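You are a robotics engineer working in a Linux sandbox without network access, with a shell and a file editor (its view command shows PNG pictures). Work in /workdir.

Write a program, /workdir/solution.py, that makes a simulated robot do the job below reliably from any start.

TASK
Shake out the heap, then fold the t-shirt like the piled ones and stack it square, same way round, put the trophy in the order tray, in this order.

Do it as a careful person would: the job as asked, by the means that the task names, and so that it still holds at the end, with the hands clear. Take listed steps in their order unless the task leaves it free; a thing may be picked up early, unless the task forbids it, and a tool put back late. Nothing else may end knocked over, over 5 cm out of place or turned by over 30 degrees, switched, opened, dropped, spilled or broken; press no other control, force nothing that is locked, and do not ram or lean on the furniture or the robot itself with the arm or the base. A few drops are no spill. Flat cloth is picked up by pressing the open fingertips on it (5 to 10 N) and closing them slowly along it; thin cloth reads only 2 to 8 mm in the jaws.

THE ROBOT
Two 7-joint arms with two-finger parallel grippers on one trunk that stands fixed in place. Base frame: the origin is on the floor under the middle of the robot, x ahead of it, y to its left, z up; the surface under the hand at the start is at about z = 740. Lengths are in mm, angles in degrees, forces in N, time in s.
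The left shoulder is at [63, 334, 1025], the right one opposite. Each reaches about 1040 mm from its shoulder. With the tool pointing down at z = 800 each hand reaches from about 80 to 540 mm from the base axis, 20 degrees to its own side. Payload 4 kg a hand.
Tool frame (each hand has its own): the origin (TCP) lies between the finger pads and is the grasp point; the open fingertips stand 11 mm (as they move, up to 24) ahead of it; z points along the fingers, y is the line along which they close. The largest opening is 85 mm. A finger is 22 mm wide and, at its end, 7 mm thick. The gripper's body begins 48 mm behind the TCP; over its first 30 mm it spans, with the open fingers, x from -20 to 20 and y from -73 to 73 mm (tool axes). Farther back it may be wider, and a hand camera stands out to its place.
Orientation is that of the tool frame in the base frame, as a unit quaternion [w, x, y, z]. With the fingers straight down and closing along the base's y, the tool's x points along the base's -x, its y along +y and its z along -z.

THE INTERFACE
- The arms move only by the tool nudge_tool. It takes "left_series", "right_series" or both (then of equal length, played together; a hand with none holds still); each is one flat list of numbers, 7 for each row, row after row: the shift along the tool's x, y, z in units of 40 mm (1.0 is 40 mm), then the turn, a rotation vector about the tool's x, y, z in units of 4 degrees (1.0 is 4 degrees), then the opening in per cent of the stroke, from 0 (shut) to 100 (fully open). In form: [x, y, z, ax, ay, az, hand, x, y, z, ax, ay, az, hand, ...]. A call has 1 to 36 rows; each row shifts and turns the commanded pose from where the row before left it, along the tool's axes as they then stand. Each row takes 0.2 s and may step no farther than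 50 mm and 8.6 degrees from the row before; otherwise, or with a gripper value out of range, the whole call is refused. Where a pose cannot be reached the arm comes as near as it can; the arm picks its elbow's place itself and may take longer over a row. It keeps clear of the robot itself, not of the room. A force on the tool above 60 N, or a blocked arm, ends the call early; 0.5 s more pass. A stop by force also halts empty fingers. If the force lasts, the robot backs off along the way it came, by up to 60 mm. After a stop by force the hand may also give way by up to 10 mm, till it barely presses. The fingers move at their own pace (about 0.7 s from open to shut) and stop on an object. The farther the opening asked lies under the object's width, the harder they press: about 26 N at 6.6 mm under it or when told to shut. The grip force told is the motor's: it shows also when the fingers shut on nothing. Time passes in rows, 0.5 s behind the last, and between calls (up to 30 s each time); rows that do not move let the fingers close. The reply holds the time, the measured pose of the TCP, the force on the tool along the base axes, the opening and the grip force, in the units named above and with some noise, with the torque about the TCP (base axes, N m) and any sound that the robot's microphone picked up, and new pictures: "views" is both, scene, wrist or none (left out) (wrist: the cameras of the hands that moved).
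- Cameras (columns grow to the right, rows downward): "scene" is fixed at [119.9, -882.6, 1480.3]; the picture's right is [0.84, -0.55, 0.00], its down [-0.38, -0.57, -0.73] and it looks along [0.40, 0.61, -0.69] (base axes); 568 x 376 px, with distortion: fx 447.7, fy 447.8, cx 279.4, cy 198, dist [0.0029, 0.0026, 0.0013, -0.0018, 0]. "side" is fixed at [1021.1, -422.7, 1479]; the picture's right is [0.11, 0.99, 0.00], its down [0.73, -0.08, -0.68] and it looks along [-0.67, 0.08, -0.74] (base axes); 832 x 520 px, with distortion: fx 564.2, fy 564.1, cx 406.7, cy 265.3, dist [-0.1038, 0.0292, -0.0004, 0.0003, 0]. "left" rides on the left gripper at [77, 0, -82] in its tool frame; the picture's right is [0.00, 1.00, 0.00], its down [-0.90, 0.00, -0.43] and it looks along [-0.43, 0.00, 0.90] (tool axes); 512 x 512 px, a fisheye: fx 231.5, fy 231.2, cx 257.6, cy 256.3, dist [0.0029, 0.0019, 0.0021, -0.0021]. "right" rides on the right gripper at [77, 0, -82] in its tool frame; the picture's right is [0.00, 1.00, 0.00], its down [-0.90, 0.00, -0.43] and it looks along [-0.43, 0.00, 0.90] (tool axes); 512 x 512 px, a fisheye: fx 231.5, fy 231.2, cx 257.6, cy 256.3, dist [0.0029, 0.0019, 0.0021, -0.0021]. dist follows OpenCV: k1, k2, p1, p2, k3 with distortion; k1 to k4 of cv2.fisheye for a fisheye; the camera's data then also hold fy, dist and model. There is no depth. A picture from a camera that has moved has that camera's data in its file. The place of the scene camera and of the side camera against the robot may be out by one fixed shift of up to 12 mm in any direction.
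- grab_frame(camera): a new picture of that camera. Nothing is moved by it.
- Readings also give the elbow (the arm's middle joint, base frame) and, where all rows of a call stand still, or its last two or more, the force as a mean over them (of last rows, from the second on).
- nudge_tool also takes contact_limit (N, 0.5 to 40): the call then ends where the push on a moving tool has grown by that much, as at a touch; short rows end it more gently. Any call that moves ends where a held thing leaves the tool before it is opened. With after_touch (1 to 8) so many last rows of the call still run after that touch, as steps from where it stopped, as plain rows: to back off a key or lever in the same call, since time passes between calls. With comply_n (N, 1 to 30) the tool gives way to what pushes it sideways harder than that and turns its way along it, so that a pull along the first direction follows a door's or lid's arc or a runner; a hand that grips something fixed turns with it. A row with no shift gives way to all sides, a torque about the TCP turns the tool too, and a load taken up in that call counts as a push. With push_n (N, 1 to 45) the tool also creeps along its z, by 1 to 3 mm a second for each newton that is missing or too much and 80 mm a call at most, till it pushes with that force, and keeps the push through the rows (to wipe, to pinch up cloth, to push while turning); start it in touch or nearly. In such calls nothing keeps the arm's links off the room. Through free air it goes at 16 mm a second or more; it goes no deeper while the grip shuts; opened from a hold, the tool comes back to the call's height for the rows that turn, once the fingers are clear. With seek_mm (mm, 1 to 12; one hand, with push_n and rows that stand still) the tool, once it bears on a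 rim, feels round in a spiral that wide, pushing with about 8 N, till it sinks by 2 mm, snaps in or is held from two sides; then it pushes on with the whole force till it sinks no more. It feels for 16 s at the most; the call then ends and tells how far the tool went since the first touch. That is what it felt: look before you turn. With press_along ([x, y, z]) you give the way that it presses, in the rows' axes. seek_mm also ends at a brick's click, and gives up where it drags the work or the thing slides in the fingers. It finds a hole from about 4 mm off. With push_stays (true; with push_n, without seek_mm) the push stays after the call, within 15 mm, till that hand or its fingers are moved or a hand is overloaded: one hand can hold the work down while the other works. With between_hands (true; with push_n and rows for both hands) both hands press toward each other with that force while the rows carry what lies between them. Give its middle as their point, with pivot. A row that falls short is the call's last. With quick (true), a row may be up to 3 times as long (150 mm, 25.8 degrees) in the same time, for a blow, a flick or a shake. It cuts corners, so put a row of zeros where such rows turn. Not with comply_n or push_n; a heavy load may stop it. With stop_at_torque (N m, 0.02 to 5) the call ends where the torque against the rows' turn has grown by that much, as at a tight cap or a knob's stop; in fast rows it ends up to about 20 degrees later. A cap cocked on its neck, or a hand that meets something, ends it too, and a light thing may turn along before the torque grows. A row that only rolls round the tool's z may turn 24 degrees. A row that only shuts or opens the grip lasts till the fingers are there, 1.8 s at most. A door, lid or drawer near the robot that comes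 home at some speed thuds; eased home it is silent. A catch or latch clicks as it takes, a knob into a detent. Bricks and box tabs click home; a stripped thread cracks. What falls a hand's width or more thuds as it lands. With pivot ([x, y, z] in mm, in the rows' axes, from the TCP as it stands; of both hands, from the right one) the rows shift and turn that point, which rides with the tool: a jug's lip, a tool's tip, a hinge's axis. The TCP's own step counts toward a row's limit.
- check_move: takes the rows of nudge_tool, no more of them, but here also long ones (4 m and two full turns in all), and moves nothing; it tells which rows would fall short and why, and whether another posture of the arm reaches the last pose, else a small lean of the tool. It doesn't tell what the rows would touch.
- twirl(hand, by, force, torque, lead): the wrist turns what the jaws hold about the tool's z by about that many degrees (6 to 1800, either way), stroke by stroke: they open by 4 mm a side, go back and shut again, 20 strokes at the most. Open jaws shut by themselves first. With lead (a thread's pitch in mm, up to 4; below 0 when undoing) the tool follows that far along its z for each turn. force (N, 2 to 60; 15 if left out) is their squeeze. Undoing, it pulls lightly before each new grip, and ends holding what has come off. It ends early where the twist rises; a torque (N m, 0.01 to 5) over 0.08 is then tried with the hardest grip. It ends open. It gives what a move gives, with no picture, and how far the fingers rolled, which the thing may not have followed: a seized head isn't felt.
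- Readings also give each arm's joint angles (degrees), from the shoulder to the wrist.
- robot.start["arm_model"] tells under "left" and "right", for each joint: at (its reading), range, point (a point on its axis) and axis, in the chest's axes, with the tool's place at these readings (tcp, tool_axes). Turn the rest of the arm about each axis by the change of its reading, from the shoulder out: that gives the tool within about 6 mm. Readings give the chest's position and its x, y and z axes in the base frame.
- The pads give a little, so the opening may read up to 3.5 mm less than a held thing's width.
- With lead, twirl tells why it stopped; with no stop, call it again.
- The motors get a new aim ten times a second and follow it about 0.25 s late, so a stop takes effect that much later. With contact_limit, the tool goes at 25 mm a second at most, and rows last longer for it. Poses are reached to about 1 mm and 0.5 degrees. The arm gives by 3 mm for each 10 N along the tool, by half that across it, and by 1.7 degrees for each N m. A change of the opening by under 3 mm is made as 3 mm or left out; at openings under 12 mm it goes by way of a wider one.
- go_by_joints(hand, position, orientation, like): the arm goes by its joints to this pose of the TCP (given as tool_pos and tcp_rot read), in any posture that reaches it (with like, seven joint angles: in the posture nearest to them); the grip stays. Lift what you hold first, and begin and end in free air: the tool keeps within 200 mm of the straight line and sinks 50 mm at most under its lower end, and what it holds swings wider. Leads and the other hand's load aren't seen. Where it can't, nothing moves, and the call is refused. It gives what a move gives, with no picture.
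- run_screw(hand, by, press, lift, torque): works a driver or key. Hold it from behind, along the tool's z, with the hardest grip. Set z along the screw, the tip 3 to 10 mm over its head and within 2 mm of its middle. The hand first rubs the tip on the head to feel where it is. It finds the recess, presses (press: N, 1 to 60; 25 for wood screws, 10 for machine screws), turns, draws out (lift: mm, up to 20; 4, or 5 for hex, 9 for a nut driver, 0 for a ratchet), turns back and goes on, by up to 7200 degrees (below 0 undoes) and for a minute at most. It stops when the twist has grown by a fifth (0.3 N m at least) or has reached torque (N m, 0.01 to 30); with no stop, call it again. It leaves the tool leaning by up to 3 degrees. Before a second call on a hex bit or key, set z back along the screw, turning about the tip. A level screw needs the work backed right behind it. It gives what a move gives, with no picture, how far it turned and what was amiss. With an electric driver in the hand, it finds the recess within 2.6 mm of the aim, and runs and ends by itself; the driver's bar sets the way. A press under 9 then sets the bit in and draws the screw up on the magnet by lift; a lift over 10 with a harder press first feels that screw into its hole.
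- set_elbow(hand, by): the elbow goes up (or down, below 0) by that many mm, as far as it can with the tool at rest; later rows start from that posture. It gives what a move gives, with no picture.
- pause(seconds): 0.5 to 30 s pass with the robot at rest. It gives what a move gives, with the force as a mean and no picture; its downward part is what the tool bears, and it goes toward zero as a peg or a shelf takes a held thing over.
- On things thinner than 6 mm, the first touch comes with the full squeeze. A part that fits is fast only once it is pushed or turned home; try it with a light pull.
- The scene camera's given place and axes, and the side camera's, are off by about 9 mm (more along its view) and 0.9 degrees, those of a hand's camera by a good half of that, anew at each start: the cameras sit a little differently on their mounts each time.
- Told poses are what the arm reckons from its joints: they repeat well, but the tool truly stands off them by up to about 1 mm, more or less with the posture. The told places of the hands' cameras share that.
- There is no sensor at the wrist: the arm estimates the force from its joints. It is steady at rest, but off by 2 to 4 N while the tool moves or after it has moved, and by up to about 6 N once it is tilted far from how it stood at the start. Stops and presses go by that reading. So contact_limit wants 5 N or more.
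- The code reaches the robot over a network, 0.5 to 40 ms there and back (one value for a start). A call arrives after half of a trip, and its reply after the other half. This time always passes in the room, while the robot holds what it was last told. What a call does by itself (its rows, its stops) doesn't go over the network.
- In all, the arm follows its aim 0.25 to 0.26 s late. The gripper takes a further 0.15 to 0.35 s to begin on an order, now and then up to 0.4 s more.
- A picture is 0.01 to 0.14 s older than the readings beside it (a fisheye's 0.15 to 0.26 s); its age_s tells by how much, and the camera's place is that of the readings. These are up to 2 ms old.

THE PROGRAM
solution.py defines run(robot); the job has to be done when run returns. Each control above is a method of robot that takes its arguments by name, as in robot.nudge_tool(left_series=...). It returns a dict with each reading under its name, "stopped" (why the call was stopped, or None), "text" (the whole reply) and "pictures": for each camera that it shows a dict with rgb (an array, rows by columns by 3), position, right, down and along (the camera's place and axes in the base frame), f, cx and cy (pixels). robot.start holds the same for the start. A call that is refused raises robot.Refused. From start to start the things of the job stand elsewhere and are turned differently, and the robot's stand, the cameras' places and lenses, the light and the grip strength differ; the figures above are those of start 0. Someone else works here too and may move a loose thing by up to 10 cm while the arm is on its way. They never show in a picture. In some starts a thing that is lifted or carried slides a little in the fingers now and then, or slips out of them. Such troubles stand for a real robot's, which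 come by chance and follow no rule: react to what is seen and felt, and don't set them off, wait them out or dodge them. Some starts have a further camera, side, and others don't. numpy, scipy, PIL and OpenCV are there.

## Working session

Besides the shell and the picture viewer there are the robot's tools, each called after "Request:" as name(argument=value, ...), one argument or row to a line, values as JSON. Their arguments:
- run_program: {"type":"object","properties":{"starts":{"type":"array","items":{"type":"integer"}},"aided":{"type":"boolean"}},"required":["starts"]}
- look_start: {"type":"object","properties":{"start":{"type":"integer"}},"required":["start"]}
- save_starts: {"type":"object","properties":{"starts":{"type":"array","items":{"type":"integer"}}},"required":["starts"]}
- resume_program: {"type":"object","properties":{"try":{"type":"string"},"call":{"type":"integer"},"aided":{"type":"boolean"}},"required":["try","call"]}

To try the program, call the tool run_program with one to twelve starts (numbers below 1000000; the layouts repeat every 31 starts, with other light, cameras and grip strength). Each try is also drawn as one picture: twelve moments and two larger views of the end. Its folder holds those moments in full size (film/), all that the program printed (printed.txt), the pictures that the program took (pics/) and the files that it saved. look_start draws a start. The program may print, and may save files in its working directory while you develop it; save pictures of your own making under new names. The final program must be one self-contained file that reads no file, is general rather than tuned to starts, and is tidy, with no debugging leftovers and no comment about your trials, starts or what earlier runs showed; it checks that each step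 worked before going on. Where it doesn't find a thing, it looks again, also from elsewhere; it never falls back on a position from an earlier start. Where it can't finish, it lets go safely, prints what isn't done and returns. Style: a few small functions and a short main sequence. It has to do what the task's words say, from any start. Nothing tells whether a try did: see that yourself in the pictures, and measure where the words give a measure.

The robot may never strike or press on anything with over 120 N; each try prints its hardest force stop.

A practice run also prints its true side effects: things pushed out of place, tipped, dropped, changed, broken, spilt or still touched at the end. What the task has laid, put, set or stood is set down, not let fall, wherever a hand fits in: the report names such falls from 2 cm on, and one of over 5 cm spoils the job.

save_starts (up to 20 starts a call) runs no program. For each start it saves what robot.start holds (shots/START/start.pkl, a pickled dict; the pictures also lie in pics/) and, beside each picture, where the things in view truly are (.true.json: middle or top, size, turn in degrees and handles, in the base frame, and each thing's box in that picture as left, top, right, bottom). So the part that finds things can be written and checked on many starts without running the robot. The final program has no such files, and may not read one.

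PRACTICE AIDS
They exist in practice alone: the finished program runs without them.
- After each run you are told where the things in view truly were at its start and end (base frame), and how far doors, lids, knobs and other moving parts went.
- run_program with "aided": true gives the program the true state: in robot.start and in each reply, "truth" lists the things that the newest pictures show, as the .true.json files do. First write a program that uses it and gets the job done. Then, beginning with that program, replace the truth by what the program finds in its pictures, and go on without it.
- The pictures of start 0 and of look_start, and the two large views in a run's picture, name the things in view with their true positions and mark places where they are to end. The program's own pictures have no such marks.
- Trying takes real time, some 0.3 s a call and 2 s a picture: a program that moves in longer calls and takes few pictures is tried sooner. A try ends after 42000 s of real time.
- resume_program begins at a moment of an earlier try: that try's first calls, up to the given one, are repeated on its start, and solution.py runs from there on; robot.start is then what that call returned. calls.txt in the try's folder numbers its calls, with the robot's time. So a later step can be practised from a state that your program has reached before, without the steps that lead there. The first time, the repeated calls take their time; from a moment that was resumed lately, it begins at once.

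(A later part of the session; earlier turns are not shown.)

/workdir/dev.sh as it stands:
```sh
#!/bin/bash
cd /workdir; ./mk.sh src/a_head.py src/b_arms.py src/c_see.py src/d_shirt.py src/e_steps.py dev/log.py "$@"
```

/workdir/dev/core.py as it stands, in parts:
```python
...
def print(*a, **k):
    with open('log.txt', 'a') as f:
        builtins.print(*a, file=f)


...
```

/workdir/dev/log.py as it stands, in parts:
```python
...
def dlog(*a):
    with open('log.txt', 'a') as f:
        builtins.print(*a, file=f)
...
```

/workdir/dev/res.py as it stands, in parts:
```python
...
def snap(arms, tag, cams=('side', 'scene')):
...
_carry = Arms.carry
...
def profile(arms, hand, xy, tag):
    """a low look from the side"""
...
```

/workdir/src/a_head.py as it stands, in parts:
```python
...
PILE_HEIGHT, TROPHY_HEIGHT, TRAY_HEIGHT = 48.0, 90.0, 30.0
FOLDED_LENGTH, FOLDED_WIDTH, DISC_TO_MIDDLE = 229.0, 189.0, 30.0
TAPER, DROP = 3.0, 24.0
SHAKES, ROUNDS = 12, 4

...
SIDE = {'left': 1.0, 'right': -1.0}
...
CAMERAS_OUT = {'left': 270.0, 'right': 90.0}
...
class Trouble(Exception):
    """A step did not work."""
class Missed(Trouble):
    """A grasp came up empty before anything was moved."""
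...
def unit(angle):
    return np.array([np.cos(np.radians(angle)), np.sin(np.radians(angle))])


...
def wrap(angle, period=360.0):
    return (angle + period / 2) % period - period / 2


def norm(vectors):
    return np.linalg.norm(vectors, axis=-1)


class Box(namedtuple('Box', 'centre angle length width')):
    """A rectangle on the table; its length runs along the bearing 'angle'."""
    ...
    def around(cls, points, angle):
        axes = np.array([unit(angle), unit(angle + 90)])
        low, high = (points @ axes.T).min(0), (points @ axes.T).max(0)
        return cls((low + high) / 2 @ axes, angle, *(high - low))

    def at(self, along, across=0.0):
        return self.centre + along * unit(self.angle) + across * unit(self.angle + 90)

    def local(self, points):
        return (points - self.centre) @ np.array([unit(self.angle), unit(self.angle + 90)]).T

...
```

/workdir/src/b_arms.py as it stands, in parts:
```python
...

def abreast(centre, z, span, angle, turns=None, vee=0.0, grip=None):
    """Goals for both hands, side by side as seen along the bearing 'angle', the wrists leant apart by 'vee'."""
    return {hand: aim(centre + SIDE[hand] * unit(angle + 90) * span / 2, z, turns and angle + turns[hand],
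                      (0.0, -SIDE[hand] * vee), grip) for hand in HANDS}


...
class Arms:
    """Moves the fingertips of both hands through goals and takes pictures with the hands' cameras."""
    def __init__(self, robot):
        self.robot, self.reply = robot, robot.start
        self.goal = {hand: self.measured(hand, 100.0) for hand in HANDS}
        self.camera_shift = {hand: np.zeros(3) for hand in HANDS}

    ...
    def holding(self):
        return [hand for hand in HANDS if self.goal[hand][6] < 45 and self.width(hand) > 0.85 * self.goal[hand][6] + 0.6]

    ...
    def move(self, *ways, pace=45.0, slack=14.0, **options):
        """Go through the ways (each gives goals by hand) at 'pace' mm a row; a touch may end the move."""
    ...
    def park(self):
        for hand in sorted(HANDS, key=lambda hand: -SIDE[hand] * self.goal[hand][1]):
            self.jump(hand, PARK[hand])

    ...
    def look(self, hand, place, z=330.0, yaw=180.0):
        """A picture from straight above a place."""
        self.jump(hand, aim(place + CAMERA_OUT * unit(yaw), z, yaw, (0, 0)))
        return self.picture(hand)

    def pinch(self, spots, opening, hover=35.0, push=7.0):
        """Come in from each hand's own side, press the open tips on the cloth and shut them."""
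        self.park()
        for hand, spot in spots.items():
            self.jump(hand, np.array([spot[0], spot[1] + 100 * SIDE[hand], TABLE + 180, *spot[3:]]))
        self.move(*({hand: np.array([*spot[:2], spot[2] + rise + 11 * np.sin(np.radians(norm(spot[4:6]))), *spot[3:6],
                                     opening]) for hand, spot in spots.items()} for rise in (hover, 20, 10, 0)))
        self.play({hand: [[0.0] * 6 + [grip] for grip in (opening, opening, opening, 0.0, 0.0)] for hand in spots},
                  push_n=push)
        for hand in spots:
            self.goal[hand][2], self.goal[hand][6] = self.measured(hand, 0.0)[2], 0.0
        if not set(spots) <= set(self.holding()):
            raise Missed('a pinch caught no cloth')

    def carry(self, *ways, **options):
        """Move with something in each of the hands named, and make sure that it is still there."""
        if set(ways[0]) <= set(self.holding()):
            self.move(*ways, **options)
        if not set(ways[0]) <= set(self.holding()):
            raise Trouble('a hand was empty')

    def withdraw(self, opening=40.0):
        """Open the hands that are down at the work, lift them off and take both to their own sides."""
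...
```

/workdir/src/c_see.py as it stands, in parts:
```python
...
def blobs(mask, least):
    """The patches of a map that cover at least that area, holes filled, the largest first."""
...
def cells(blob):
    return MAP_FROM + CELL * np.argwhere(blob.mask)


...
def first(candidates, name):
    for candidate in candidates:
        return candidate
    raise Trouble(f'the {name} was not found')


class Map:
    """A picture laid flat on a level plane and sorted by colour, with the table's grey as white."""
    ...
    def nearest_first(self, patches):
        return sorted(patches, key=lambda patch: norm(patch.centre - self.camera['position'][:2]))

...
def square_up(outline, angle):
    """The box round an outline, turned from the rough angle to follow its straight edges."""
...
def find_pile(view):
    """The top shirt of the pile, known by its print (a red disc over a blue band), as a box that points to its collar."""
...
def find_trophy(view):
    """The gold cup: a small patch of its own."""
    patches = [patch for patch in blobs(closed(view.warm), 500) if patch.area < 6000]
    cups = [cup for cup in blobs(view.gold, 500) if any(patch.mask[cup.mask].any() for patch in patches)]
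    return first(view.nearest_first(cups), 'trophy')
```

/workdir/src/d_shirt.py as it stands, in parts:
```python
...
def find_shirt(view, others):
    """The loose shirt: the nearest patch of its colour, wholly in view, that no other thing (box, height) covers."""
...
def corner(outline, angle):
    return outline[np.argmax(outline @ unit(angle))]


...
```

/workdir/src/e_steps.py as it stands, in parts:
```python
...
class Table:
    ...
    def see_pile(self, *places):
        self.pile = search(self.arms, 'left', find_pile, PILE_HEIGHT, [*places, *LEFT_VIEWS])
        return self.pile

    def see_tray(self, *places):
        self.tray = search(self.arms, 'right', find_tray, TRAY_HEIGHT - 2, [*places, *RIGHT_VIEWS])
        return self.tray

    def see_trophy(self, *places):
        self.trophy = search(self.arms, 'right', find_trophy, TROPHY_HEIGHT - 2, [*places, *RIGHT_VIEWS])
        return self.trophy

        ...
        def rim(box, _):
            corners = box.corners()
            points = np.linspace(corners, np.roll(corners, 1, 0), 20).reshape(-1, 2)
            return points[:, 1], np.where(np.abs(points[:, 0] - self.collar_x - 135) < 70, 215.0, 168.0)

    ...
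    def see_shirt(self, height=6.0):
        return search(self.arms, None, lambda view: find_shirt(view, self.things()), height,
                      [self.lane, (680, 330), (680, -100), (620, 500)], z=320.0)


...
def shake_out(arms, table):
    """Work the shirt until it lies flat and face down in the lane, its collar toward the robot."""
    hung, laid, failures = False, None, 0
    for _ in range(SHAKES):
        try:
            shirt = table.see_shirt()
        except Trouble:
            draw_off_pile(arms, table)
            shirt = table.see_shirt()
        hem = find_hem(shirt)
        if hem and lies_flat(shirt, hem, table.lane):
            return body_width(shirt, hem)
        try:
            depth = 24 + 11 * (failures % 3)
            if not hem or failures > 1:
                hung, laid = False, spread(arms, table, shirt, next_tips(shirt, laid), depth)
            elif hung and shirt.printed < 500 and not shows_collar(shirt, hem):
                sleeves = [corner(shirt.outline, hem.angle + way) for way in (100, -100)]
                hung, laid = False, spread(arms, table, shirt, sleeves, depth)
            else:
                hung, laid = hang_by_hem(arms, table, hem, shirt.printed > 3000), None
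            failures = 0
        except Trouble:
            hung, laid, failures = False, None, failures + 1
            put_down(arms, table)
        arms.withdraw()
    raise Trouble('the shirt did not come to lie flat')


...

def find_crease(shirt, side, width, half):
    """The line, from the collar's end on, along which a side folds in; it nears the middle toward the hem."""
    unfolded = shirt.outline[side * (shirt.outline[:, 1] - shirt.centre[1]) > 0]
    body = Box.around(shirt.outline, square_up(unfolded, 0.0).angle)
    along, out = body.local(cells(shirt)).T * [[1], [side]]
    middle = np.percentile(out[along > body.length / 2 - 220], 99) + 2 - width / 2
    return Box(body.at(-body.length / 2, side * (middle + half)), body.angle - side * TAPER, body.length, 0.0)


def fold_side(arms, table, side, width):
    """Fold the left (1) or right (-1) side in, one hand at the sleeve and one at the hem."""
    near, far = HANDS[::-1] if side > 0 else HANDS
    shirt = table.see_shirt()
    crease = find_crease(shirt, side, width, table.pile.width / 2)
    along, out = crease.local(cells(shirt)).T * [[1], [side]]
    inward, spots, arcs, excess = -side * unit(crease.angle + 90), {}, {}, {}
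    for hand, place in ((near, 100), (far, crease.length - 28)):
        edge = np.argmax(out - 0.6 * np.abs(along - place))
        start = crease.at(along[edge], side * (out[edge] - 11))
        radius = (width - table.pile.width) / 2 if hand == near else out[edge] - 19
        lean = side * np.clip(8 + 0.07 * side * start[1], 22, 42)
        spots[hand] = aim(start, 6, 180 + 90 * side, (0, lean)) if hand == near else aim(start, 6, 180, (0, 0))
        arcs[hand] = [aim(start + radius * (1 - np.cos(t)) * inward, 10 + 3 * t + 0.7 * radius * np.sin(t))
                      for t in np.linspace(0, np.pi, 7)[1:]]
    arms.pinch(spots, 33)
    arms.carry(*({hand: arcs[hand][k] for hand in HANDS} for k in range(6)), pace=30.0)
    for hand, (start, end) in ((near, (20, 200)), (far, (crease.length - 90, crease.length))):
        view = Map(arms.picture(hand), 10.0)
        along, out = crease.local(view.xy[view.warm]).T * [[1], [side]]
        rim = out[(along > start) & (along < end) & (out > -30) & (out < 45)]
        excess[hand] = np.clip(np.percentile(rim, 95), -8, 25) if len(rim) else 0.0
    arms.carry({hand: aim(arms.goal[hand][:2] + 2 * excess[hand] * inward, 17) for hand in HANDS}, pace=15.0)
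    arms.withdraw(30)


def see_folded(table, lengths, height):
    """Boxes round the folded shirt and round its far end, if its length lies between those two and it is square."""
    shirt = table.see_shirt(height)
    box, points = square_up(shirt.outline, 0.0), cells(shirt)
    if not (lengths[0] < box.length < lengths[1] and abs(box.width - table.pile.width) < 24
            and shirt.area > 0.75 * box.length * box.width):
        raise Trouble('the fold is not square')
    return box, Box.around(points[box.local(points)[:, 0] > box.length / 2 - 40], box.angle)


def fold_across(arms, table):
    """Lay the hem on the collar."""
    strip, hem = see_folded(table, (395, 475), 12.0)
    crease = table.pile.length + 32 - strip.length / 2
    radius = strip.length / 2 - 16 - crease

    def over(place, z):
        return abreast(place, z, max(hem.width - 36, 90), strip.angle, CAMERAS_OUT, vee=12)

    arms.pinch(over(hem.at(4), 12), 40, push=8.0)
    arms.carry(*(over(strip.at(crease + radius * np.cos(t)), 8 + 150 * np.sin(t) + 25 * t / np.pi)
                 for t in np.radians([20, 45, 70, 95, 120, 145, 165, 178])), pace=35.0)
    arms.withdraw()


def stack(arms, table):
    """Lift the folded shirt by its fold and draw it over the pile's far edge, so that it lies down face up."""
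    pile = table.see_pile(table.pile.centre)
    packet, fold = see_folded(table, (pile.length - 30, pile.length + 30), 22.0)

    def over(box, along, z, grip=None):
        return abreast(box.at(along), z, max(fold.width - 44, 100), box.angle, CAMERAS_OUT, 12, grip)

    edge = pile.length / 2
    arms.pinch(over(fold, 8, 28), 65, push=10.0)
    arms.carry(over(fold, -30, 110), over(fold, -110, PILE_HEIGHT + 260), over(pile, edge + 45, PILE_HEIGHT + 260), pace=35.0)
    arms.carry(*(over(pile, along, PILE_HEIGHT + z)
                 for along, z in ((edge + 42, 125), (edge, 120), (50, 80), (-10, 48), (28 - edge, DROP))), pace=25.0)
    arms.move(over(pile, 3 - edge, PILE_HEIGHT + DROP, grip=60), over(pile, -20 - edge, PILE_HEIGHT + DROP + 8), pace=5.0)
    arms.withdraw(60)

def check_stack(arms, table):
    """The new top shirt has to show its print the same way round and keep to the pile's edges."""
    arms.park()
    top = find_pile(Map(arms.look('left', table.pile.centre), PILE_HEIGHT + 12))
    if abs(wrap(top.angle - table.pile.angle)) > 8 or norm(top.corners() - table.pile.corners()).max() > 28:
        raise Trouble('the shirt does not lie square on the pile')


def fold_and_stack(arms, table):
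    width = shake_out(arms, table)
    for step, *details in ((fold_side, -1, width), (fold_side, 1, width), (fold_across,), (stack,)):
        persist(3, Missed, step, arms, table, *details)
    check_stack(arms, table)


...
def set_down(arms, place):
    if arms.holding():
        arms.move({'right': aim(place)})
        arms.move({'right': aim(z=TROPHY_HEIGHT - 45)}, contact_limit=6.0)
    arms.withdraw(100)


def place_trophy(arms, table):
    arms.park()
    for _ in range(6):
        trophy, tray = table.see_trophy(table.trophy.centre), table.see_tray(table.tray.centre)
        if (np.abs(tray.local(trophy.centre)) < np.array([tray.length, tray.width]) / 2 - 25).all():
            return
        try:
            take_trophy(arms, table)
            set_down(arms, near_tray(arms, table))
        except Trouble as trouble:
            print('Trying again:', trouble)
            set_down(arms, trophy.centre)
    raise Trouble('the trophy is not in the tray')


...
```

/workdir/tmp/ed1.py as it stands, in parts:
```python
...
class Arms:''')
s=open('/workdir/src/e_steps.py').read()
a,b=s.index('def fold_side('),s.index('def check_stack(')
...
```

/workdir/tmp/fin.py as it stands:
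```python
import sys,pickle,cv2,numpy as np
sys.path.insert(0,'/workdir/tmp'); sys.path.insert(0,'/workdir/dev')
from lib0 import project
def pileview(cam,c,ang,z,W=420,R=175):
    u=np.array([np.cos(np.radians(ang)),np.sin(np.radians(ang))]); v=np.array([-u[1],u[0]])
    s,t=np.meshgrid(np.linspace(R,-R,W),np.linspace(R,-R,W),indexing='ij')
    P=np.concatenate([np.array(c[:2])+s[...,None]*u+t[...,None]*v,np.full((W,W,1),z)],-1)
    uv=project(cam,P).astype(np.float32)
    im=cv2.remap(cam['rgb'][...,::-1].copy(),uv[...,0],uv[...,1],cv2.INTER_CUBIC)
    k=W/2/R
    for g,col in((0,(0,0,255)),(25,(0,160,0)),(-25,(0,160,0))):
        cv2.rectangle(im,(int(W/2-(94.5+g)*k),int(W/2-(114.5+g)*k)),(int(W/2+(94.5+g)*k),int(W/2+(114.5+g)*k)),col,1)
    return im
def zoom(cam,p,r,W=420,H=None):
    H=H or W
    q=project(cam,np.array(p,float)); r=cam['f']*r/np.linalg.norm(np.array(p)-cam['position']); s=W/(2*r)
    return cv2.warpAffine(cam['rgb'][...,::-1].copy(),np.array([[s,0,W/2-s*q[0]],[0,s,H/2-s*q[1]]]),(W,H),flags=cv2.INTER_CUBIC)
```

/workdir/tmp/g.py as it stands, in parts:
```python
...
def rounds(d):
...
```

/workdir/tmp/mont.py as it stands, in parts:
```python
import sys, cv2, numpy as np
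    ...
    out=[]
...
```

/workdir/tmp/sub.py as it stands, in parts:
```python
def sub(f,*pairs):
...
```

```bash
cd /workdir; cat > tmp/nk.py <<'E'
import sys,pickle,glob
sys.path.insert(0,'/workdir/tmp')
from g import rounds
exec(''.join(open(f'/workdir/src/{f}.py').read() for f in ('a_head','b_arms','c_see','d_shirt','e_steps')))
np.set_printoptions(precision=0,suppress=True,linewidth=200)
def load(d,n,h):
    P=pickle.load(open(f'{d}/{n}.pkl','rb')); cam=list(P['pics'].values())[0]; o=[]
    for t in P['truth']:
        if t['name'].startswith('shirt board'): o.append((Box(np.array(t['centre'][:2]),t['yaw']+90,285,225),8))
        if t['name'].startswith('folded'): o.append((Box(np.array(t['centre'][:2]),t['yaw']+90,229,189),58))
        if t['name'].startswith('order') and 'centre' in t: o.append((Box(np.array(t['centre'][:2]),t['yaw']+90,160,120),30))
        if t['name'].startswith('trophy'): o.append((Box(np.array(t['centre'][:2]),0,56,56),90))
    return find_shirt(Map(cam,h),o or [(Box(np.zeros(2),0,1,1),1)]),[t for t in P['truth'] if t['name'].startswith('printed')][0]
def tips(s,a): 
    l,r=corner(s.outline,a+168),corner(s.outline,a+192); return (l+r)/2,norm(l-r)
def midline(s):
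    p=cells(s); b=Box.around(p,0.0)
    for _ in range(2):
        q=b.local(p); q=q[np.abs(q[:,0])<b.length/2-35]; b=Box.around(p,b.angle+np.degrees(np.polyfit(*q.T,1)[0]))
    return b
if __name__=='__main__':
  for d in sorted(sum((glob.glob(f'/workdir/runs/{r}_start*') for r in sys.argv[1:]),[])):
    for r in rounds(d)[:1]:
        out=d[-8:]
        for k,side in (('fsR',-1),('fsL',1)):
            if k not in r: continue
            s,t=load(d,r[k][0],6.); c=find_crease(s,side,322,0); c=c._replace(angle=c.angle+side*TAPER); m,w=tips(s,c.angle)
            out+=f" | a{c.angle:5.1f} neck {c.local(np.array(t['neck'][:2]))[1]:4.0f} est {c.local(m)[1]:4.0f} w{w:4.0f}"
        for k,h in (('fold_across',12.),('stack',18.)):
            if k not in r: continue
            s,t=load(d,r[k][0],h); b=midline(s); m,w=tips(s,b.angle)
            out+=f" | a{b.angle:5.1f} (sq{square_up(s.outline,0.).angle:5.1f}) {b.length:.0f}x{b.width:.0f} neck {b.local(np.array(t['neck'][:2]))[1]:4.0f}"
        print(out)
E
python3 tmp/nk.py 031 032 028
```

```text
start117 | a  0.8 neck   -1 est   -5 w  92 | a -0.6 neck  -16 est  -22 w  98 | a  1.7 (sq  1.6) 444x188 neck   -5 | a  0.8 (sq  1.2) 229x197 neck   -7
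start131 | a -0.2 neck    3 est    3 w 106 | a -0.9 neck   -1 est    1 w 102 | a -0.6 (sq -0.7) 435x184 neck    4 | a  1.1 (sq  0.5) 212x192 neck    1
start156 | a  0.2 neck   -4 est    0 w 108 | a -1.3 neck  -17 est  -13 w 110 | a  0.1 (sq  0.0) 430x182 neck  -11 | a  1.0 (sq -0.2) 235x183 neck  -16
_start41 | a  0.8 neck   -4 est   -3 w 106 | a -0.4 neck   -6 est   -5 w 108 | a -0.2 (sq  0.1) 428x180 neck   -9 | a  1.7 (sq  0.9) 191x181 neck    0
_start65 | a  0.4 neck   -2 est    1 w 112 | a -0.3 neck    7 est    8 w  70 | a -1.2 (sq -1.1) 431x166 neck    4 | a -1.1 (sq -0.3) 189x180 neck    4
_start67 | a  2.1 neck   -5 est   -4 w 106 | a -1.1 neck  -21 est  -21 w 110 | a  0.5 (sq -0.5) 431x193 neck  -13 | a  0.7 (sq  0.3) 235x190 neck  -21
_start68 | a  1.7 neck   -6 est   -8 w 100 | a -1.1 neck  -11 est  -12 w 100 | a  0.3 (sq -0.1) 436x199 neck  -10 | a  1.4 (sq  1.4) 235x202 neck  -17
_start70 | a -0.9 neck    1 est    1 w 106 | a -2.0 neck   -8 est   -1 w  86 | a -1.0 (sq -1.6) 440x179 neck   11 | a -0.9 (sq -1.8) 245x181 neck    6
_start71 | a -0.1 neck  -14 est  -14 w  98 | a -1.8 neck  -15 est  -17 w  96 | a  0.5 (sq -0.4) 444x186 neck  -13 | a -0.5 (sq  0.9) 211x184 neck  -17
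_start73 | a  0.1 neck   -3 est   -5 w 101 | a -1.9 neck   -9 est  -10 w 104 | a  0.5 (sq -0.1) 436x196 neck   -5 | a -1.8 (sq -0.0) 246x207 neck   -7
_start75 | a  0.9 neck    8 est   10 w 108 | a -1.1 neck    3 est   13 w  56 | a -1.4 (sq -1.4) 438x175 neck    4 | a  0.8 (sq -0.0) 211x179 neck    9
_start76 | a  1.1 neck    3 est    2 w 108 | a -0.2 neck  -10 est  -10 w 108 | a -1.0 (sq -0.6) 438x171 neck   -4 | a -0.1 (sq  0.2) 198x174 neck  -10
_start75 | a  1.0 neck    7 est    6 w 106 | a -1.2 neck   -4 est   -2 w  94 | a -0.2 (sq -0.9) 436x178 neck   10 | a -2.4 (sq  0.5) 216x182 neck    7
_start42 | a  1.1 neck  -10 est  -12 w 102 | a  0.2 neck  -12 est  -14 w 106 | a -0.9 (sq -1.0) 434x188 neck  -17 | a -2.4 (sq -2.6) 231x185 neck  -14
_start44 | a  0.1 neck    0 est   -3 w 108 | a -0.3 neck    2 est   -0 w 100 | a  0.6 (sq  0.1) 439x178 neck   10 | a -0.5 (sq  0.9) 242x199 neck   -1
_start45 | a -0.5 neck    2 est    2 w 108 | a -0.9 neck   -7 est    2 w  92 | a -2.2 (sq -2.3) 445x196 neck   -6 | a -3.3 (sq -0.9) 242x204 neck    1
_start47 | a  2.0 neck    4 est    5 w 110 | a  0.5 neck  -17 est  -16 w 110 | a -1.8 (sq -2.9) 437x191 neck  -22 | a -4.6 (sq -4.3) 237x189 neck  -21
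_start48 | a  2.1 neck    4 est    4 w 104 | a  0.0 neck   -2 est   -1 w 104 | a  3.0 (sq  1.8) 437x179 neck   11 | a  2.5 (sq  1.7) 236x181 neck   10
_start49 | a  0.5 neck   -9 est  -12 w  94 | a -0.2 neck  -16 est  -16 w 100 | a -4.7 (sq -5.6) 431x198 neck  -20
_start50 | a  1.0 neck  -15 est  -15 w  92 | a  0.9 neck   -2 est   -3 w  88 | a -0.2 (sq -0.1) 442x192 neck  -12 | a  1.1 (sq -0.1) 234x197 neck  -13
_start51 | a -0.8 neck  -14 est  -15 w  92 | a -2.0 neck   -4 est   -5 w  90 | a -1.5 (sq -1.3) 436x182 neck   -4 | a -2.8 (sq -3.2) 233x196 neck  -12
_start56 | a  0.9 neck   -1 est   -0 w 102 | a -3.0 neck  -22 est  -21 w 108 | a -0.8 (sq -1.2) 433x195 neck  -11 | a -2.4 (sq -0.5) 239x191 neck  -11
_start57 | a  1.8 neck    7 est    7 w 108 | a -2.3 neck  -14 est  -14 w 110 | a -0.8 (sq -2.2) 432x194 neck   -4 | a -1.8 (sq -0.4) 235x188 neck   -5
_start58 | a -0.6 neck   -4 est   -2 w 100 | a -2.8 neck  -13 est  -11 w 104 | a -3.5 (sq -4.9) 422x202 neck  -17 | a -5.1 (sq -4.9) 229x196 neck  -18
_start72 | a  2.1 neck    2 est    1 w 108 | a -0.9 neck  -13 est  -15 w 112 | a -0.9 (sq -2.5) 426x184 neck  -11 | a -1.9 (sq -2.4) 235x187 neck  -10
```

```bash
cd /workdir/tmp; cat > ed6.py <<'E'
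from sub import sub
sub('src/b_arms.py',
"turns=None, vee=0.0, grip=None):", "turns=None, vee=0.0, tilt=0.0, grip=None):",
"(0.0, -SIDE[hand] * vee), grip)", "(tilt, -SIDE[hand] * vee), grip)",
"def pinch(self, spots, opening, hover=35.0, push=7.0):", "def pinch(self, spots, opening, hover=35.0, push=7.0, least=0.6):",
'''        if not set(spots) <= set(self.holding()):
            raise Missed('a pinch caught no cloth')
''','''        self.misses = self.misses + 1 if min(map(self.width, spots)) <= least else 0
        if self.misses:
            raise Missed('a pinch caught too little cloth')
''',
"        self.robot, self.reply = robot, robot.start\n", "        self.robot, self.reply, self.misses = robot, robot.start, 0\n",
'''    def carry(''','''    def deeper(self, step):
        """How much farther into the cloth to pinch after the misses so far."""
        return step * (self.misses % 3)

    def carry(''')
sub('src/c_see.py', "if patch.area < 6000]", "if patch.area < 6000 and not view.rim[patch.mask].any()]")
s=open('/workdir/src/e_steps.py').read()
a,b=s.index('def find_crease('),s.index('def fold_side(')
s=s[:a]+s[b:]
a,b=s.index('def see_folded('),s.index('def fold_and_stack(')
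s=s[:a]+'''def see_folded(table, lengths, height):
    """The folded shirt's box and its far end, if its length lies between those two and it is square."""
    shirt = table.see_shirt(height)
    box = along_middle(shirt)
    if not (lengths[0] < box.length < lengths[1] and abs(box.width - FOLDED_WIDTH) < 24
            and shirt.area > 0.75 * box.length * box.width):
        raise Trouble('the fold is not square')
    return box, far_end(shirt, box)


def fold_across(arms, table):
    """Lay the hem on the collar."""
    strip, hem = see_folded(table, (395, 475), 16.0)
    crease = FOLDED_LENGTH + 10 - strip.length / 2
    radius = strip.length / 2 - 16 - crease

    def over(place, z):
        return abreast(place, z, max(hem.width - 36, 90), strip.angle, CAMERAS_OUT, vee=12)

    arms.pinch(over(hem.at(-15 - arms.deeper(5)), 12), 46, push=8.0)
    arms.carry(*(over(strip.at(crease + radius * np.cos(t)), 8 + 150 * np.sin(t) + 25 * t / np.pi)
                 for t in np.radians([20, 45, 70, 95, 120, 145, 165, 178])), pace=35.0)
    arms.withdraw(30)


def stack(arms, table):
    """Lift the folded shirt by its fold and lay it from the pile's far edge on, so that it turns face up."""
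    pile = table.see_pile(table.pile.centre)
    fold = see_folded(table, (FOLDED_LENGTH - 40, FOLDED_LENGTH + 25), 18.0)[1]

    def over(box, along, z, **rest):
        return abreast(box.at(along), z, max(fold.width - 44, 100), box.angle, CAMERAS_OUT, vee=12, **rest)

    edge, top = FOLDED_LENGTH / 2, PILE_HEIGHT
    arms.pinch(over(fold, -DEPTH - arms.deeper(3), 28, tilt=TILT), OPEN, push=10.0, least=2.5)
    arms.carry(over(fold, -50, 110), over(fold, -130, top + 250), over(pile, edge + 45, top + 250), pace=35.0)
    arms.carry(*(over(pile, edge - back, top + z)
                 for back, z in ((-42, 182), (10, 180), (55, 148), (110, 95), (160, 52), (198, 26))), pace=25.0)
    arms.move(over(pile, 6 - edge, top + 26, grip=60), over(pile, -17 - edge, top + 34), pace=5.0)
    arms.withdraw(60)


def check_stack(arms, table):
    """The new top shirt has to show its print where the old one did, and no cloth may stand out from the pile."""
    arms.park()
    camera, pile = arms.look('left', table.pile.centre), table.pile
    top, view = find_pile(Map(camera, PILE_HEIGHT + 30)), Map(camera, PILE_HEIGHT + 4)
    outline = pile.local(first(view.nearest_first(blobs(view.coloured, 20000)), 'pile').outline)
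    overhang = np.abs(outline).max(0) - np.array([pile.length, pile.width]) / 2
    if abs(wrap(top.angle - pile.angle)) > 8 or norm(top.centre - pile.at(8)) > 25 or (overhang > (26, 22)).any():
        raise Trouble('the shirt does not lie square on the pile')


'''+s[b:]
open('/workdir/src/e_steps.py','w').write(s)
open('/workdir/src/d_shirt.py','a').write('''

def find_crease(shirt, side, width):
    """The line, from the collar's end on, along which a side folds in; it nears the middle toward the hem."""
    unfolded = shirt.outline[side * (shirt.outline[:, 1] - shirt.centre[1]) > 0]
    body = Box.around(shirt.outline, square_up(unfolded, 0.0).angle)
    along, out = body.local(cells(shirt)).T * [[1], [side]]
    middle = side * (np.percentile(out[along > body.length / 2 - 220], 99) + 2 - width / 2)
    tips = body.local(np.array([corner(shirt.outline, body.angle + way) for way in (168, 192)]))[:, 1]
    shear = np.clip(tips.mean() - middle, -22, 22) if 85 < np.ptp(tips) < 125 else 0.0
    return Box(body.at(-body.length / 2, middle + shear + side * (FOLDED_WIDTH / 2 + 1)),
               body.angle - np.degrees(shear / body.length) - side * TAPER, body.length, 0.0)


def along_middle(shirt):
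    """The box round a folded shirt, turned to follow the line midway between its sides."""
    points = cells(shirt)
    box = Box.around(points, 0.0)
    for _ in range(2):
        trunk = box.local(points)[np.abs(box.local(points)[:, 0]) < box.length / 2 - 35]
        box = Box.around(points, box.angle + np.degrees(np.polyfit(*trunk.T, 1)[0]))
    return box


def far_end(shirt, box):
    """The far edge of a folded shirt, as far out as both its corners reach, as a box without length."""
    along, across = box.local(cells(shirt)).T
    low, high = np.percentile(across[along > box.length / 2 - 40], (0, 100))
    reach = min(along[np.abs(across - place) < 9].max() for place in (low + 21, high - 21))
    return Box(box.at(reach, (low + high) / 2), box.angle, 0.0, high - low)
''')
sub('src/e_steps.py',
"find_crease(shirt, side, width, table.pile.width / 2)", "find_crease(shirt, side, width)",
"        start = crease.at(along[edge], side * (out[edge] - 11))\n", "        start = crease.at(along[edge], side * (out[edge] - depth))\n",
"(width - table.pile.width) / 2 if hand == near else out[edge] - 19", "(width - FOLDED_WIDTH) / 2 if hand == near else out[edge] - depth - 8",
"    inward, spots, arcs, excess = -side * unit(crease.angle + 90), {}, {}, {}\n", "    inward, depth, spots, arcs, excess = -side * unit(crease.angle + 90), 11 + arms.deeper(5), {}, {}, {}\n",
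"depth = 24 + 11 * (failures % 3)", "depth = 24 + arms.deeper(11)",
'''    arms.park()
    for _ in range(6):
        trophy, tray = table.see_trophy(table.trophy.centre), table.see_tray(table.tray.centre)
''','''    arms.park()
    likely = [table.trophy.centre]
    for _ in range(6):
        trophy, tray = table.see_trophy(*likely), table.see_tray(table.tray.centre)
''',
'''            set_down(arms, trophy.centre)
''','''            set_down(arms, trophy.centre)
        likely = [table.tray.centre, trophy.centre]
''')
sub('src/a_head.py', "TAPER, DROP = 3.0, 24.0\n", "TAPER = 2.5\nTILT, OPEN, DEPTH = -10, 65, 6\n")
E
python3 ed6.py; cd ..; cat > dev/b1.py <<'E'
SHAKES, ROUNDS = 6, 1
_stack = stack
def stack(arms, table):
    global TILT, OPEN, DEPTH
    TILT, OPEN, DEPTH = ((-10, 65, 6), (-14, 50, 3))[int(table.tray.centre[1] * 10) % 2]
    dlog('VARIANT', TILT, OPEN, DEPTH)
    _stack(arms, table)
def _staged_carry(self, *ways, **o):
    _carry(self, *ways, **o)
    if traceback.extract_stack()[-2].name == 'stack': snap(self, 'stack', ('scene', 'left', 'right'))
Arms.carry = _staged_carry
_check = check_stack
def check_stack(arms, table):
    try: _check(arms, table)
    except Trouble: pass
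    profile(arms, 'right', table.pile.centre - [0, 60], 'profile')
E
./dev.sh dev/res.py dev/b1.py; cat > tmp/t1.py <<'E'
from nk import *
for d in sorted(glob.glob('/workdir/runs/032_start*'))[:4]:
    r=rounds(d)[0]
    s,t=load(d,r['fsL'][0],6.); print(find_crease(s,1,322))
    s,t=load(d,r['stack'][0],18.); b=along_middle(s); print(b,far_end(s,b))
E
cd tmp; python3 t1.py | cut -c1-260 | head -4
```

```text
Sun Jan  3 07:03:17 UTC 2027
Box(centre=array([334., -78.]), angle=np.float64(-0.3935972128108425), length=np.float64(441.6844263964811), width=0.0)
Box(centre=array([ 468., -152.]), angle=np.float64(-2.4014248440971104), length=np.float64(231.2804684821523), width=np.float64(184.92782207192053)) Box(centre=array([ 580., -156.]), angle=np.float64(-2.4014248440971104), length=0.0, width=np.float64(170.52111
Box(centre=array([333., -82.]), angle=np.float64(-2.742316111626207), length=np.float64(442.08128136647827), width=0.0)
Box(centre=array([ 447., -182.]), angle=np.float64(-0.5248690975236816), length=np.float64(242.13641500749185), width=np.float64(198.50468382823067)) Box(centre=array([ 557., -180.]), angle=np.float64(-0.5248690975236816), length=0.0, width=np.float64(180.0107
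```

Request:
run_program(
  starts=[44,45,48,49,57,59,60,78,79,80,81,82],
  aided=true,
)

```text
start 44: the program ran to its end; ended at 472 s after 189 calls; force stops 0; side effects: none; picture: runs/033_start44/film.png
truly, at the start (base frame, mm): printed yellow t-shirt middle [507.0, -149.0, 772.0], its own corners (two of the hem, then the upper outer ends) [[586.0, -145.0, 741.0], [514.0, -154.0, 741.0], [458.0, -51.0, 741.0], [562.0, -226.0, 741.0]], the middle of its top edge [423.0, -127.0, 745.0], 20% lying open; trophy middle [416.0, -472.0, 785.0], turned -49.0 degrees; order tray top [557.0, -493.0, 744.0], turned -109.0 degrees; folded yellow t-shirt middle [448.0, 181.0, 777.0], turned -103.0 degrees; folded yellow t-shirt middle [456.0, 168.0, 756.0], turned -105.0 degrees; shirt board middle [454.0, 176.0, 743.0], turned -104.0 degrees; order tray middle [557.0, -493.0, 755.0], turned -109.0 degrees
truly, at the end (base frame, mm): printed yellow t-shirt middle [469.0, -193.0, 755.0], its own corners (two of the hem, then the upper outer ends) [[360.0, -185.0, 745.0], [373.0, -192.0, 747.0], [461.0, -239.0, 749.0], [479.0, -155.0, 752.0]], the middle of its top edge [362.0, -203.0, 742.0], 25% lying open; trophy middle [416.0, -472.0, 785.0], turned -49.0 degrees; order tray top [557.0, -493.0, 744.0], turned -109.0 degrees; folded yellow t-shirt middle [448.0, 181.0, 777.0], turned -103.0 degrees; folded yellow t-shirt middle [456.0, 168.0, 756.0], turned -105.0 degrees; order tray middle [557.0, -493.0, 755.0], turned -109.0 degrees; shirt board middle [454.0, 176.0, 743.0], turned -104.0 degrees
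Trying again: a pinch caught too little cloth
Trying again: a pinch caught too little cloth
Not done: fold and stack the t-shirt; put the trophy in the order tray (a pinch caught too little cloth)

start 45: the program ran to its end; ended at 443 s after 198 calls; force stops 0; side effects: none; picture: runs/033_start45/film.png
truly, at the start (base frame, mm): printed yellow t-shirt middle [557.0, -49.0, 772.0], its own corners (two of the hem, then the upper outer ends) [[636.0, -45.0, 741.0], [564.0, -54.0, 741.0], [508.0, 49.0, 741.0], [612.0, -126.0, 741.0]], the middle of its top edge [473.0, -27.0, 745.0], 20% lying open; trophy middle [418.0, -440.0, 785.0], turned 142.0 degrees; order tray top [679.0, -368.0, 744.0], turned -118.0 degrees; order tray middle [679.0, -368.0, 755.0], turned -118.0 degrees; folded yellow t-shirt middle [521.0, 317.0, 777.0], turned -61.0 degrees; folded yellow t-shirt middle [533.0, 311.0, 756.0], turned -63.0 degrees; shirt board middle [529.0, 317.0, 743.0], turned -62.0 degrees
truly, at the end (base frame, mm): printed yellow t-shirt middle [517.0, 316.0, 801.0], its own corners (two of the hem, then the upper outer ends) [[570.0, 408.0, 794.0], [610.0, 335.0, 798.0], [559.0, 257.0, 797.0], [526.0, 387.0, 806.0]], the middle of its top edge [627.0, 351.0, 789.0], 30% lying open; trophy middle [679.0, -369.0, 789.0], turned 142.0 degrees; order tray top [679.0, -368.0, 744.0], turned -118.0 degrees; folded yellow t-shirt middle [521.0, 317.0, 777.0], turned -61.0 degrees; folded yellow t-shirt middle [533.0, 311.0, 756.0], turned -63.0 degrees; shirt board middle [529.0, 317.0, 743.0], turned -62.0 degrees; order tray middle [679.0, -368.0, 755.0], turned -118.0 degrees

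start 48: the program ran to its end; ended at 459 s after 201 calls; force stops 0; side effects: none; picture: runs/033_start48/film.png
truly, at the start (base frame, mm): printed yellow t-shirt middle [557.0, -149.0, 772.0], its own corners (two of the hem, then the upper outer ends) [[636.0, -145.0, 741.0], [564.0, -154.0, 741.0], [508.0, -51.0, 741.0], [612.0, -226.0, 741.0]], the middle of its top edge [473.0, -127.0, 745.0], 20% lying open; trophy middle [401.0, -468.0, 785.0], turned 12.0 degrees; order tray top [679.0, -524.0, 744.0], turned -80.0 degrees; order tray middle [679.0, -524.0, 755.0], turned -80.0 degrees
truly, at the end (base frame, mm): printed yellow t-shirt middle [576.0, 312.0, 802.0], its own corners (two of the hem, then the upper outer ends) [[649.0, 426.0, 794.0], [656.0, 312.0, 802.0], [610.0, 259.0, 809.0], [622.0, 344.0, 799.0]], the middle of its top edge [688.0, 328.0, 789.0], 30% lying open; trophy middle [681.0, -527.0, 789.0], turned 12.0 degrees; order tray top [679.0, -524.0, 744.0], turned -80.0 degrees; folded yellow t-shirt middle [578.0, 311.0, 777.0], turned -76.0 degrees; folded yellow t-shirt middle [592.0, 312.0, 756.0], turned -78.0 degrees; shirt board middle [586.0, 309.0, 743.0], turned -77.0 degrees; order tray middle [679.0, -524.0, 755.0], turned -80.0 degrees

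start 49: the program ran to its end; ended at 443 s after 195 calls; force stops 0; side effects: none; picture: runs/033_start49/film.png
truly, at the start (base frame, mm): printed yellow t-shirt middle [513.0, -31.0, 772.0], its own corners (two of the hem, then the upper outer ends) [[434.0, -35.0, 741.0], [506.0, -26.0, 741.0], [562.0, -129.0, 741.0], [458.0, 46.0, 741.0]], the middle of its top edge [597.0, -53.0, 745.0], 21% lying open; trophy middle [463.0, -437.0, 785.0], turned -3.0 degrees; order tray top [614.0, -374.0, 744.0], turned -89.0 degrees; order tray middle [614.0, -374.0, 755.0], turned -89.0 degrees; folded yellow t-shirt middle [475.0, 236.0, 777.0], turned -74.0 degrees; folded yellow t-shirt middle [488.0, 237.0, 756.0], turned -77.0 degrees; shirt board middle [482.0, 235.0, 743.0], turned -75.0 degrees
truly, at the end (base frame, mm): printed yellow t-shirt middle [464.0, 238.0, 803.0], its own corners (two of the hem, then the upper outer ends) [[537.0, 289.0, 790.0], [551.0, 237.0, 795.0], [517.0, 184.0, 810.0], [492.0, 302.0, 813.0]], the middle of its top edge [575.0, 268.0, 789.0], 28% lying open; trophy middle [612.0, -376.0, 789.0], turned -3.0 degrees; order tray top [614.0, -374.0, 744.0], turned -89.0 degrees; folded yellow t-shirt middle [475.0, 236.0, 777.0], turned -74.0 degrees; folded yellow t-shirt middle [488.0, 237.0, 756.0], turned -77.0 degrees; shirt board middle [482.0, 235.0, 743.0], turned -75.0 degrees; order tray middle [614.0, -374.0, 755.0], turned -89.0 degrees

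start 57: the program ran to its end; ended at 534 s after 232 calls; force stops 0; side effects: none; picture: runs/033_start57/film.png
truly, at the start (base frame, mm): printed yellow t-shirt middle [513.0, -131.0, 772.0], its own corners (two of the hem, then the upper outer ends) [[434.0, -135.0, 741.0], [506.0, -126.0, 741.0], [562.0, -229.0, 741.0], [458.0, -54.0, 741.0]], the middle of its top edge [597.0, -153.0, 745.0], 21% lying open; trophy middle [394.0, -521.0, 785.0], turned 13.0 degrees; order tray top [571.0, -464.0, 744.0], turned -104.0 degrees; order tray middle [571.0, -464.0, 755.0], turned -104.0 degrees
truly, at the end (base frame, mm): printed yellow t-shirt middle [466.0, 270.0, 802.0], its own corners (two of the hem, then the upper outer ends) [[551.0, 372.0, 796.0], [578.0, 225.0, 799.0], [498.0, 187.0, 803.0], [487.0, 342.0, 797.0]], the middle of its top edge [575.0, 283.0, 790.0], 30% lying open; trophy middle [564.0, -463.0, 789.0], turned 13.0 degrees; order tray top [571.0, -464.0, 744.0], turned -104.0 degrees; folded yellow t-shirt middle [467.0, 272.0, 777.0], turned -77.0 degrees; folded yellow t-shirt middle [480.0, 273.0, 756.0], turned -80.0 degrees; order tray middle [571.0, -464.0, 755.0], turned -104.0 degrees; shirt board middle [474.0, 270.0, 743.0], turned -78.0 degrees
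Trying again: a pinch caught too little cloth
Trying again: a pinch caught too little cloth

start 59: the program ran to its end; ended at 454 s after 195 calls; force stops 0; side effects: none; picture: runs/033_start59/film.png
truly, at the start (base frame, mm): printed yellow t-shirt middle [513.0, -81.0, 772.0], its own corners (two of the hem, then the upper outer ends) [[434.0, -85.0, 741.0], [506.0, -76.0, 741.0], [562.0, -179.0, 741.0], [458.0, -4.0, 741.0]], the middle of its top edge [597.0, -103.0, 745.0], 21% lying open; trophy middle [454.0, -440.0, 785.0], turned -33.0 degrees; order tray top [630.0, -412.0, 744.0], turned -124.0 degrees; order tray middle [630.0, -412.0, 755.0], turned -124.0 degrees; folded yellow t-shirt middle [433.0, 203.0, 777.0], turned -87.0 degrees; folded yellow t-shirt middle [445.0, 197.0, 756.0], turned -90.0 degrees; shirt board middle [440.0, 200.0, 743.0], turned -89.0 degrees
truly, at the end (base frame, mm): printed yellow t-shirt middle [423.0, 206.0, 804.0], its own corners (two of the hem, then the upper outer ends) [[496.0, 265.0, 789.0], [478.0, 178.0, 800.0], [463.0, 123.0, 804.0], [477.0, 259.0, 806.0]], the middle of its top edge [545.0, 198.0, 789.0], 29% lying open; trophy middle [628.0, -414.0, 789.0], turned -34.0 degrees; order tray top [630.0, -412.0, 744.0], turned -124.0 degrees; folded yellow t-shirt middle [433.0, 203.0, 777.0], turned -87.0 degrees; folded yellow t-shirt middle [445.0, 197.0, 756.0], turned -90.0 degrees; shirt board middle [440.0, 200.0, 743.0], turned -89.0 degrees; order tray middle [630.0, -412.0, 755.0], turned -124.0 degrees

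start 60: the program ran to its end; ended at 460 s after 201 calls; force stops 0; side effects: none; picture: runs/033_start60/film.png
truly, at the start (base frame, mm): printed yellow t-shirt middle [507.0, -99.0, 772.0], its own corners (two of the hem, then the upper outer ends) [[586.0, -95.0, 741.0], [514.0, -104.0, 741.0], [458.0, -1.0, 741.0], [562.0, -176.0, 741.0]], the middle of its top edge [423.0, -77.0, 745.0], 20% lying open; trophy middle [337.0, -498.0, 785.0], turned 25.0 degrees; order tray top [617.0, -442.0, 744.0], turned -85.0 degrees; order tray middle [617.0, -442.0, 755.0], turned -85.0 degrees
truly, at the end (base frame, mm): printed yellow t-shirt middle [527.0, 309.0, 804.0], its own corners (two of the hem, then the upper outer ends) [[607.0, 375.0, 792.0], [599.0, 309.0, 792.0], [571.0, 259.0, 817.0], [557.0, 352.0, 811.0]], the middle of its top edge [645.0, 317.0, 782.0], 26% lying open; trophy middle [613.0, -442.0, 789.0], turned 26.0 degrees; order tray top [617.0, -442.0, 744.0], turned -85.0 degrees; folded yellow t-shirt middle [526.0, 299.0, 777.0], turned -89.0 degrees; folded yellow t-shirt middle [537.0, 292.0, 756.0], turned -92.0 degrees; shirt board middle [533.0, 296.0, 743.0], turned -90.0 degrees; order tray middle [617.0, -442.0, 755.0], turned -85.0 degrees

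start 78: the program ran to its end; ended at 460 s after 204 calls; force stops 0; side effects: none; picture: runs/033_start78/film.png
truly, at the start (base frame, mm): printed yellow t-shirt middle [557.0, -149.0, 772.0], its own corners (two of the hem, then the upper outer ends) [[636.0, -145.0, 741.0], [564.0, -154.0, 741.0], [508.0, -51.0, 741.0], [612.0, -226.0, 741.0]], the middle of its top edge [473.0, -127.0, 745.0], 20% lying open; trophy middle [444.0, -519.0, 785.0], turned 162.0 degrees; order tray top [604.0, -468.0, 744.0], turned -66.0 degrees; order tray middle [604.0, -468.0, 755.0], turned -66.0 degrees; folded yellow t-shirt middle [505.0, 162.0, 777.0], turned -95.0 degrees; folded yellow t-shirt middle [514.0, 149.0, 756.0], turned -98.0 degrees; shirt board middle [511.0, 158.0, 743.0], turned -97.0 degrees
truly, at the end (base frame, mm): printed yellow t-shirt middle [495.0, 168.0, 803.0], its own corners (two of the hem, then the upper outer ends) [[590.0, 208.0, 793.0], [581.0, 126.0, 797.0], [500.0, 131.0, 809.0], [518.0, 203.0, 815.0]], the middle of its top edge [608.0, 152.0, 789.0], 27% lying open; trophy middle [601.0, -470.0, 789.0], turned 162.0 degrees; order tray top [604.0, -468.0, 744.0], turned -66.0 degrees; folded yellow t-shirt middle [505.0, 162.0, 777.0], turned -95.0 degrees; folded yellow t-shirt middle [514.0, 149.0, 756.0], turned -98.0 degrees; shirt board middle [511.0, 158.0, 743.0], turned -97.0 degrees; order tray middle [604.0, -468.0, 755.0], turned -66.0 degrees

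start 79: the program ran to its end; ended at 475 s after 189 calls; force stops 0; side effects: none; picture: runs/033_start79/film.png
truly, at the start (base frame, mm): printed yellow t-shirt middle [557.0, -149.0, 772.0], its own corners (two of the hem, then the upper outer ends) [[636.0, -145.0, 741.0], [564.0, -154.0, 741.0], [508.0, -51.0, 741.0], [612.0, -226.0, 741.0]], the middle of its top edge [473.0, -127.0, 745.0], 20% lying open; trophy middle [401.0, -468.0, 785.0], turned 12.0 degrees; order tray top [679.0, -524.0, 744.0], turned -80.0 degrees; order tray middle [679.0, -524.0, 755.0], turned -80.0 degrees
truly, at the end (base frame, mm): printed yellow t-shirt middle [492.0, -100.0, 753.0], its own corners (two of the hem, then the upper outer ends) [[391.0, -103.0, 744.0], [401.0, -124.0, 743.0], [499.0, -159.0, 751.0], [481.0, -56.0, 757.0]], the middle of its top edge [386.0, -120.0, 742.0], 27% lying open; trophy middle [401.0, -468.0, 785.0], turned 12.0 degrees; order tray top [679.0, -524.0, 744.0], turned -80.0 degrees; folded yellow t-shirt middle [578.0, 311.0, 777.0], turned -76.0 degrees; folded yellow t-shirt middle [592.0, 312.0, 756.0], turned -78.0 degrees; order tray middle [679.0, -524.0, 755.0], turned -80.0 degrees; shirt board middle [586.0, 309.0, 743.0], turned -77.0 degrees
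Trying again: a pinch caught too little cloth
Trying again: a pinch caught too little cloth
Not done: fold and stack the t-shirt; put the trophy in the order tray (a pinch caught too little cloth)

start 80: the program ran to its end; ended at 496 s after 209 calls; force stops 0; side effects: none; picture: runs/033_start80/film.png
truly, at the start (base frame, mm): printed yellow t-shirt middle [513.0, -31.0, 772.0], its own corners (two of the hem, then the upper outer ends) [[434.0, -35.0, 741.0], [506.0, -26.0, 741.0], [562.0, -129.0, 741.0], [458.0, 46.0, 741.0]], the middle of its top edge [597.0, -53.0, 745.0], 21% lying open; trophy middle [463.0, -437.0, 785.0], turned -3.0 degrees; order tray top [614.0, -374.0, 744.0], turned -89.0 degrees; folded yellow t-shirt middle [475.0, 236.0, 777.0], turned -74.0 degrees; order tray middle [614.0, -374.0, 755.0], turned -89.0 degrees; folded yellow t-shirt middle [488.0, 237.0, 756.0], turned -77.0 degrees; shirt board middle [482.0, 235.0, 743.0], turned -75.0 degrees
truly, at the end (base frame, mm): printed yellow t-shirt middle [472.0, 234.0, 803.0], its own corners (two of the hem, then the upper outer ends) [[537.0, 274.0, 803.0], [589.0, 187.0, 796.0], [527.0, 153.0, 812.0], [487.0, 296.0, 812.0]], the middle of its top edge [586.0, 276.0, 790.0], 30% lying open; trophy middle [615.0, -375.0, 789.0], turned -3.0 degrees; order tray top [614.0, -374.0, 744.0], turned -89.0 degrees; folded yellow t-shirt middle [475.0, 236.0, 777.0], turned -74.0 degrees; folded yellow t-shirt middle [488.0, 237.0, 756.0], turned -77.0 degrees; shirt board middle [482.0, 235.0, 743.0], turned -75.0 degrees; order tray middle [614.0, -374.0, 755.0], turned -89.0 degrees

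start 81: the program ran to its end; ended at 468 s after 183 calls; force stops 0; side effects: none; picture: runs/033_start81/film.png
truly, at the start (base frame, mm): printed yellow t-shirt middle [513.0, -81.0, 772.0], its own corners (two of the hem, then the upper outer ends) [[434.0, -85.0, 741.0], [506.0, -76.0, 741.0], [562.0, -179.0, 741.0], [458.0, -4.0, 741.0]], the middle of its top edge [597.0, -103.0, 745.0], 21% lying open; trophy middle [364.0, -487.0, 785.0], turned -169.0 degrees; order tray top [584.0, -455.0, 744.0], turned -81.0 degrees; order tray middle [584.0, -455.0, 755.0], turned -81.0 degrees; folded yellow t-shirt middle [516.0, 313.0, 777.0], turned -68.0 degrees; folded yellow t-shirt middle [529.0, 311.0, 756.0], turned -71.0 degrees
truly, at the end (base frame, mm): printed yellow t-shirt middle [460.0, -106.0, 753.0], its own corners (two of the hem, then the upper outer ends) [[360.0, -110.0, 749.0], [357.0, -120.0, 745.0], [473.0, -163.0, 755.0], [431.0, -44.0, 749.0]], the middle of its top edge [354.0, -114.0, 742.0], 26% lying open; trophy middle [364.0, -487.0, 785.0], turned -169.0 degrees; order tray top [584.0, -455.0, 744.0], turned -81.0 degrees; folded yellow t-shirt middle [516.0, 313.0, 777.0], turned -68.0 degrees; folded yellow t-shirt middle [529.0, 311.0, 756.0], turned -71.0 degrees; order tray middle [584.0, -455.0, 755.0], turned -81.0 degrees; shirt board middle [524.0, 313.0, 743.0], turned -69.0 degrees
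Trying again: a pinch caught too little cloth
Trying again: a pinch caught too little cloth
Not done: fold and stack the t-shirt; put the trophy in the order tray (a pinch caught too little cloth)

start 82: the program ran to its end; ended at 461 s after 198 calls; force stops 0; side effects: none; picture: runs/033_start82/film.png
truly, at the start (base frame, mm): printed yellow t-shirt middle [513.0, -131.0, 772.0], its own corners (two of the hem, then the upper outer ends) [[434.0, -135.0, 741.0], [506.0, -126.0, 741.0], [562.0, -229.0, 741.0], [458.0, -54.0, 741.0]], the middle of its top edge [597.0, -153.0, 745.0], 21% lying open; trophy middle [380.0, -567.0, 785.0], turned 168.0 degrees; order tray top [574.0, -487.0, 744.0], turned -119.0 degrees; order tray middle [574.0, -487.0, 755.0], turned -119.0 degrees; folded yellow t-shirt middle [508.0, 253.0, 777.0], turned -94.0 degrees; folded yellow t-shirt middle [518.0, 240.0, 756.0], turned -97.0 degrees; shirt board middle [515.0, 249.0, 743.0], turned -96.0 degrees
truly, at the end (base frame, mm): printed yellow t-shirt middle [490.0, 255.0, 805.0], its own corners (two of the hem, then the upper outer ends) [[585.0, 278.0, 792.0], [552.0, 213.0, 790.0], [510.0, 178.0, 817.0], [531.0, 326.0, 797.0]], the middle of its top edge [607.0, 252.0, 789.0], 29% lying open; trophy middle [571.0, -489.0, 789.0], turned 168.0 degrees; order tray top [574.0, -487.0, 744.0], turned -119.0 degrees; folded yellow t-shirt middle [508.0, 253.0, 777.0], turned -94.0 degrees; folded yellow t-shirt middle [518.0, 240.0, 756.0], turned -97.0 degrees; shirt board middle [515.0, 249.0, 743.0], turned -96.0 degrees; order tray middle [574.0, -487.0, 755.0], turned -119.0 degrees
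```

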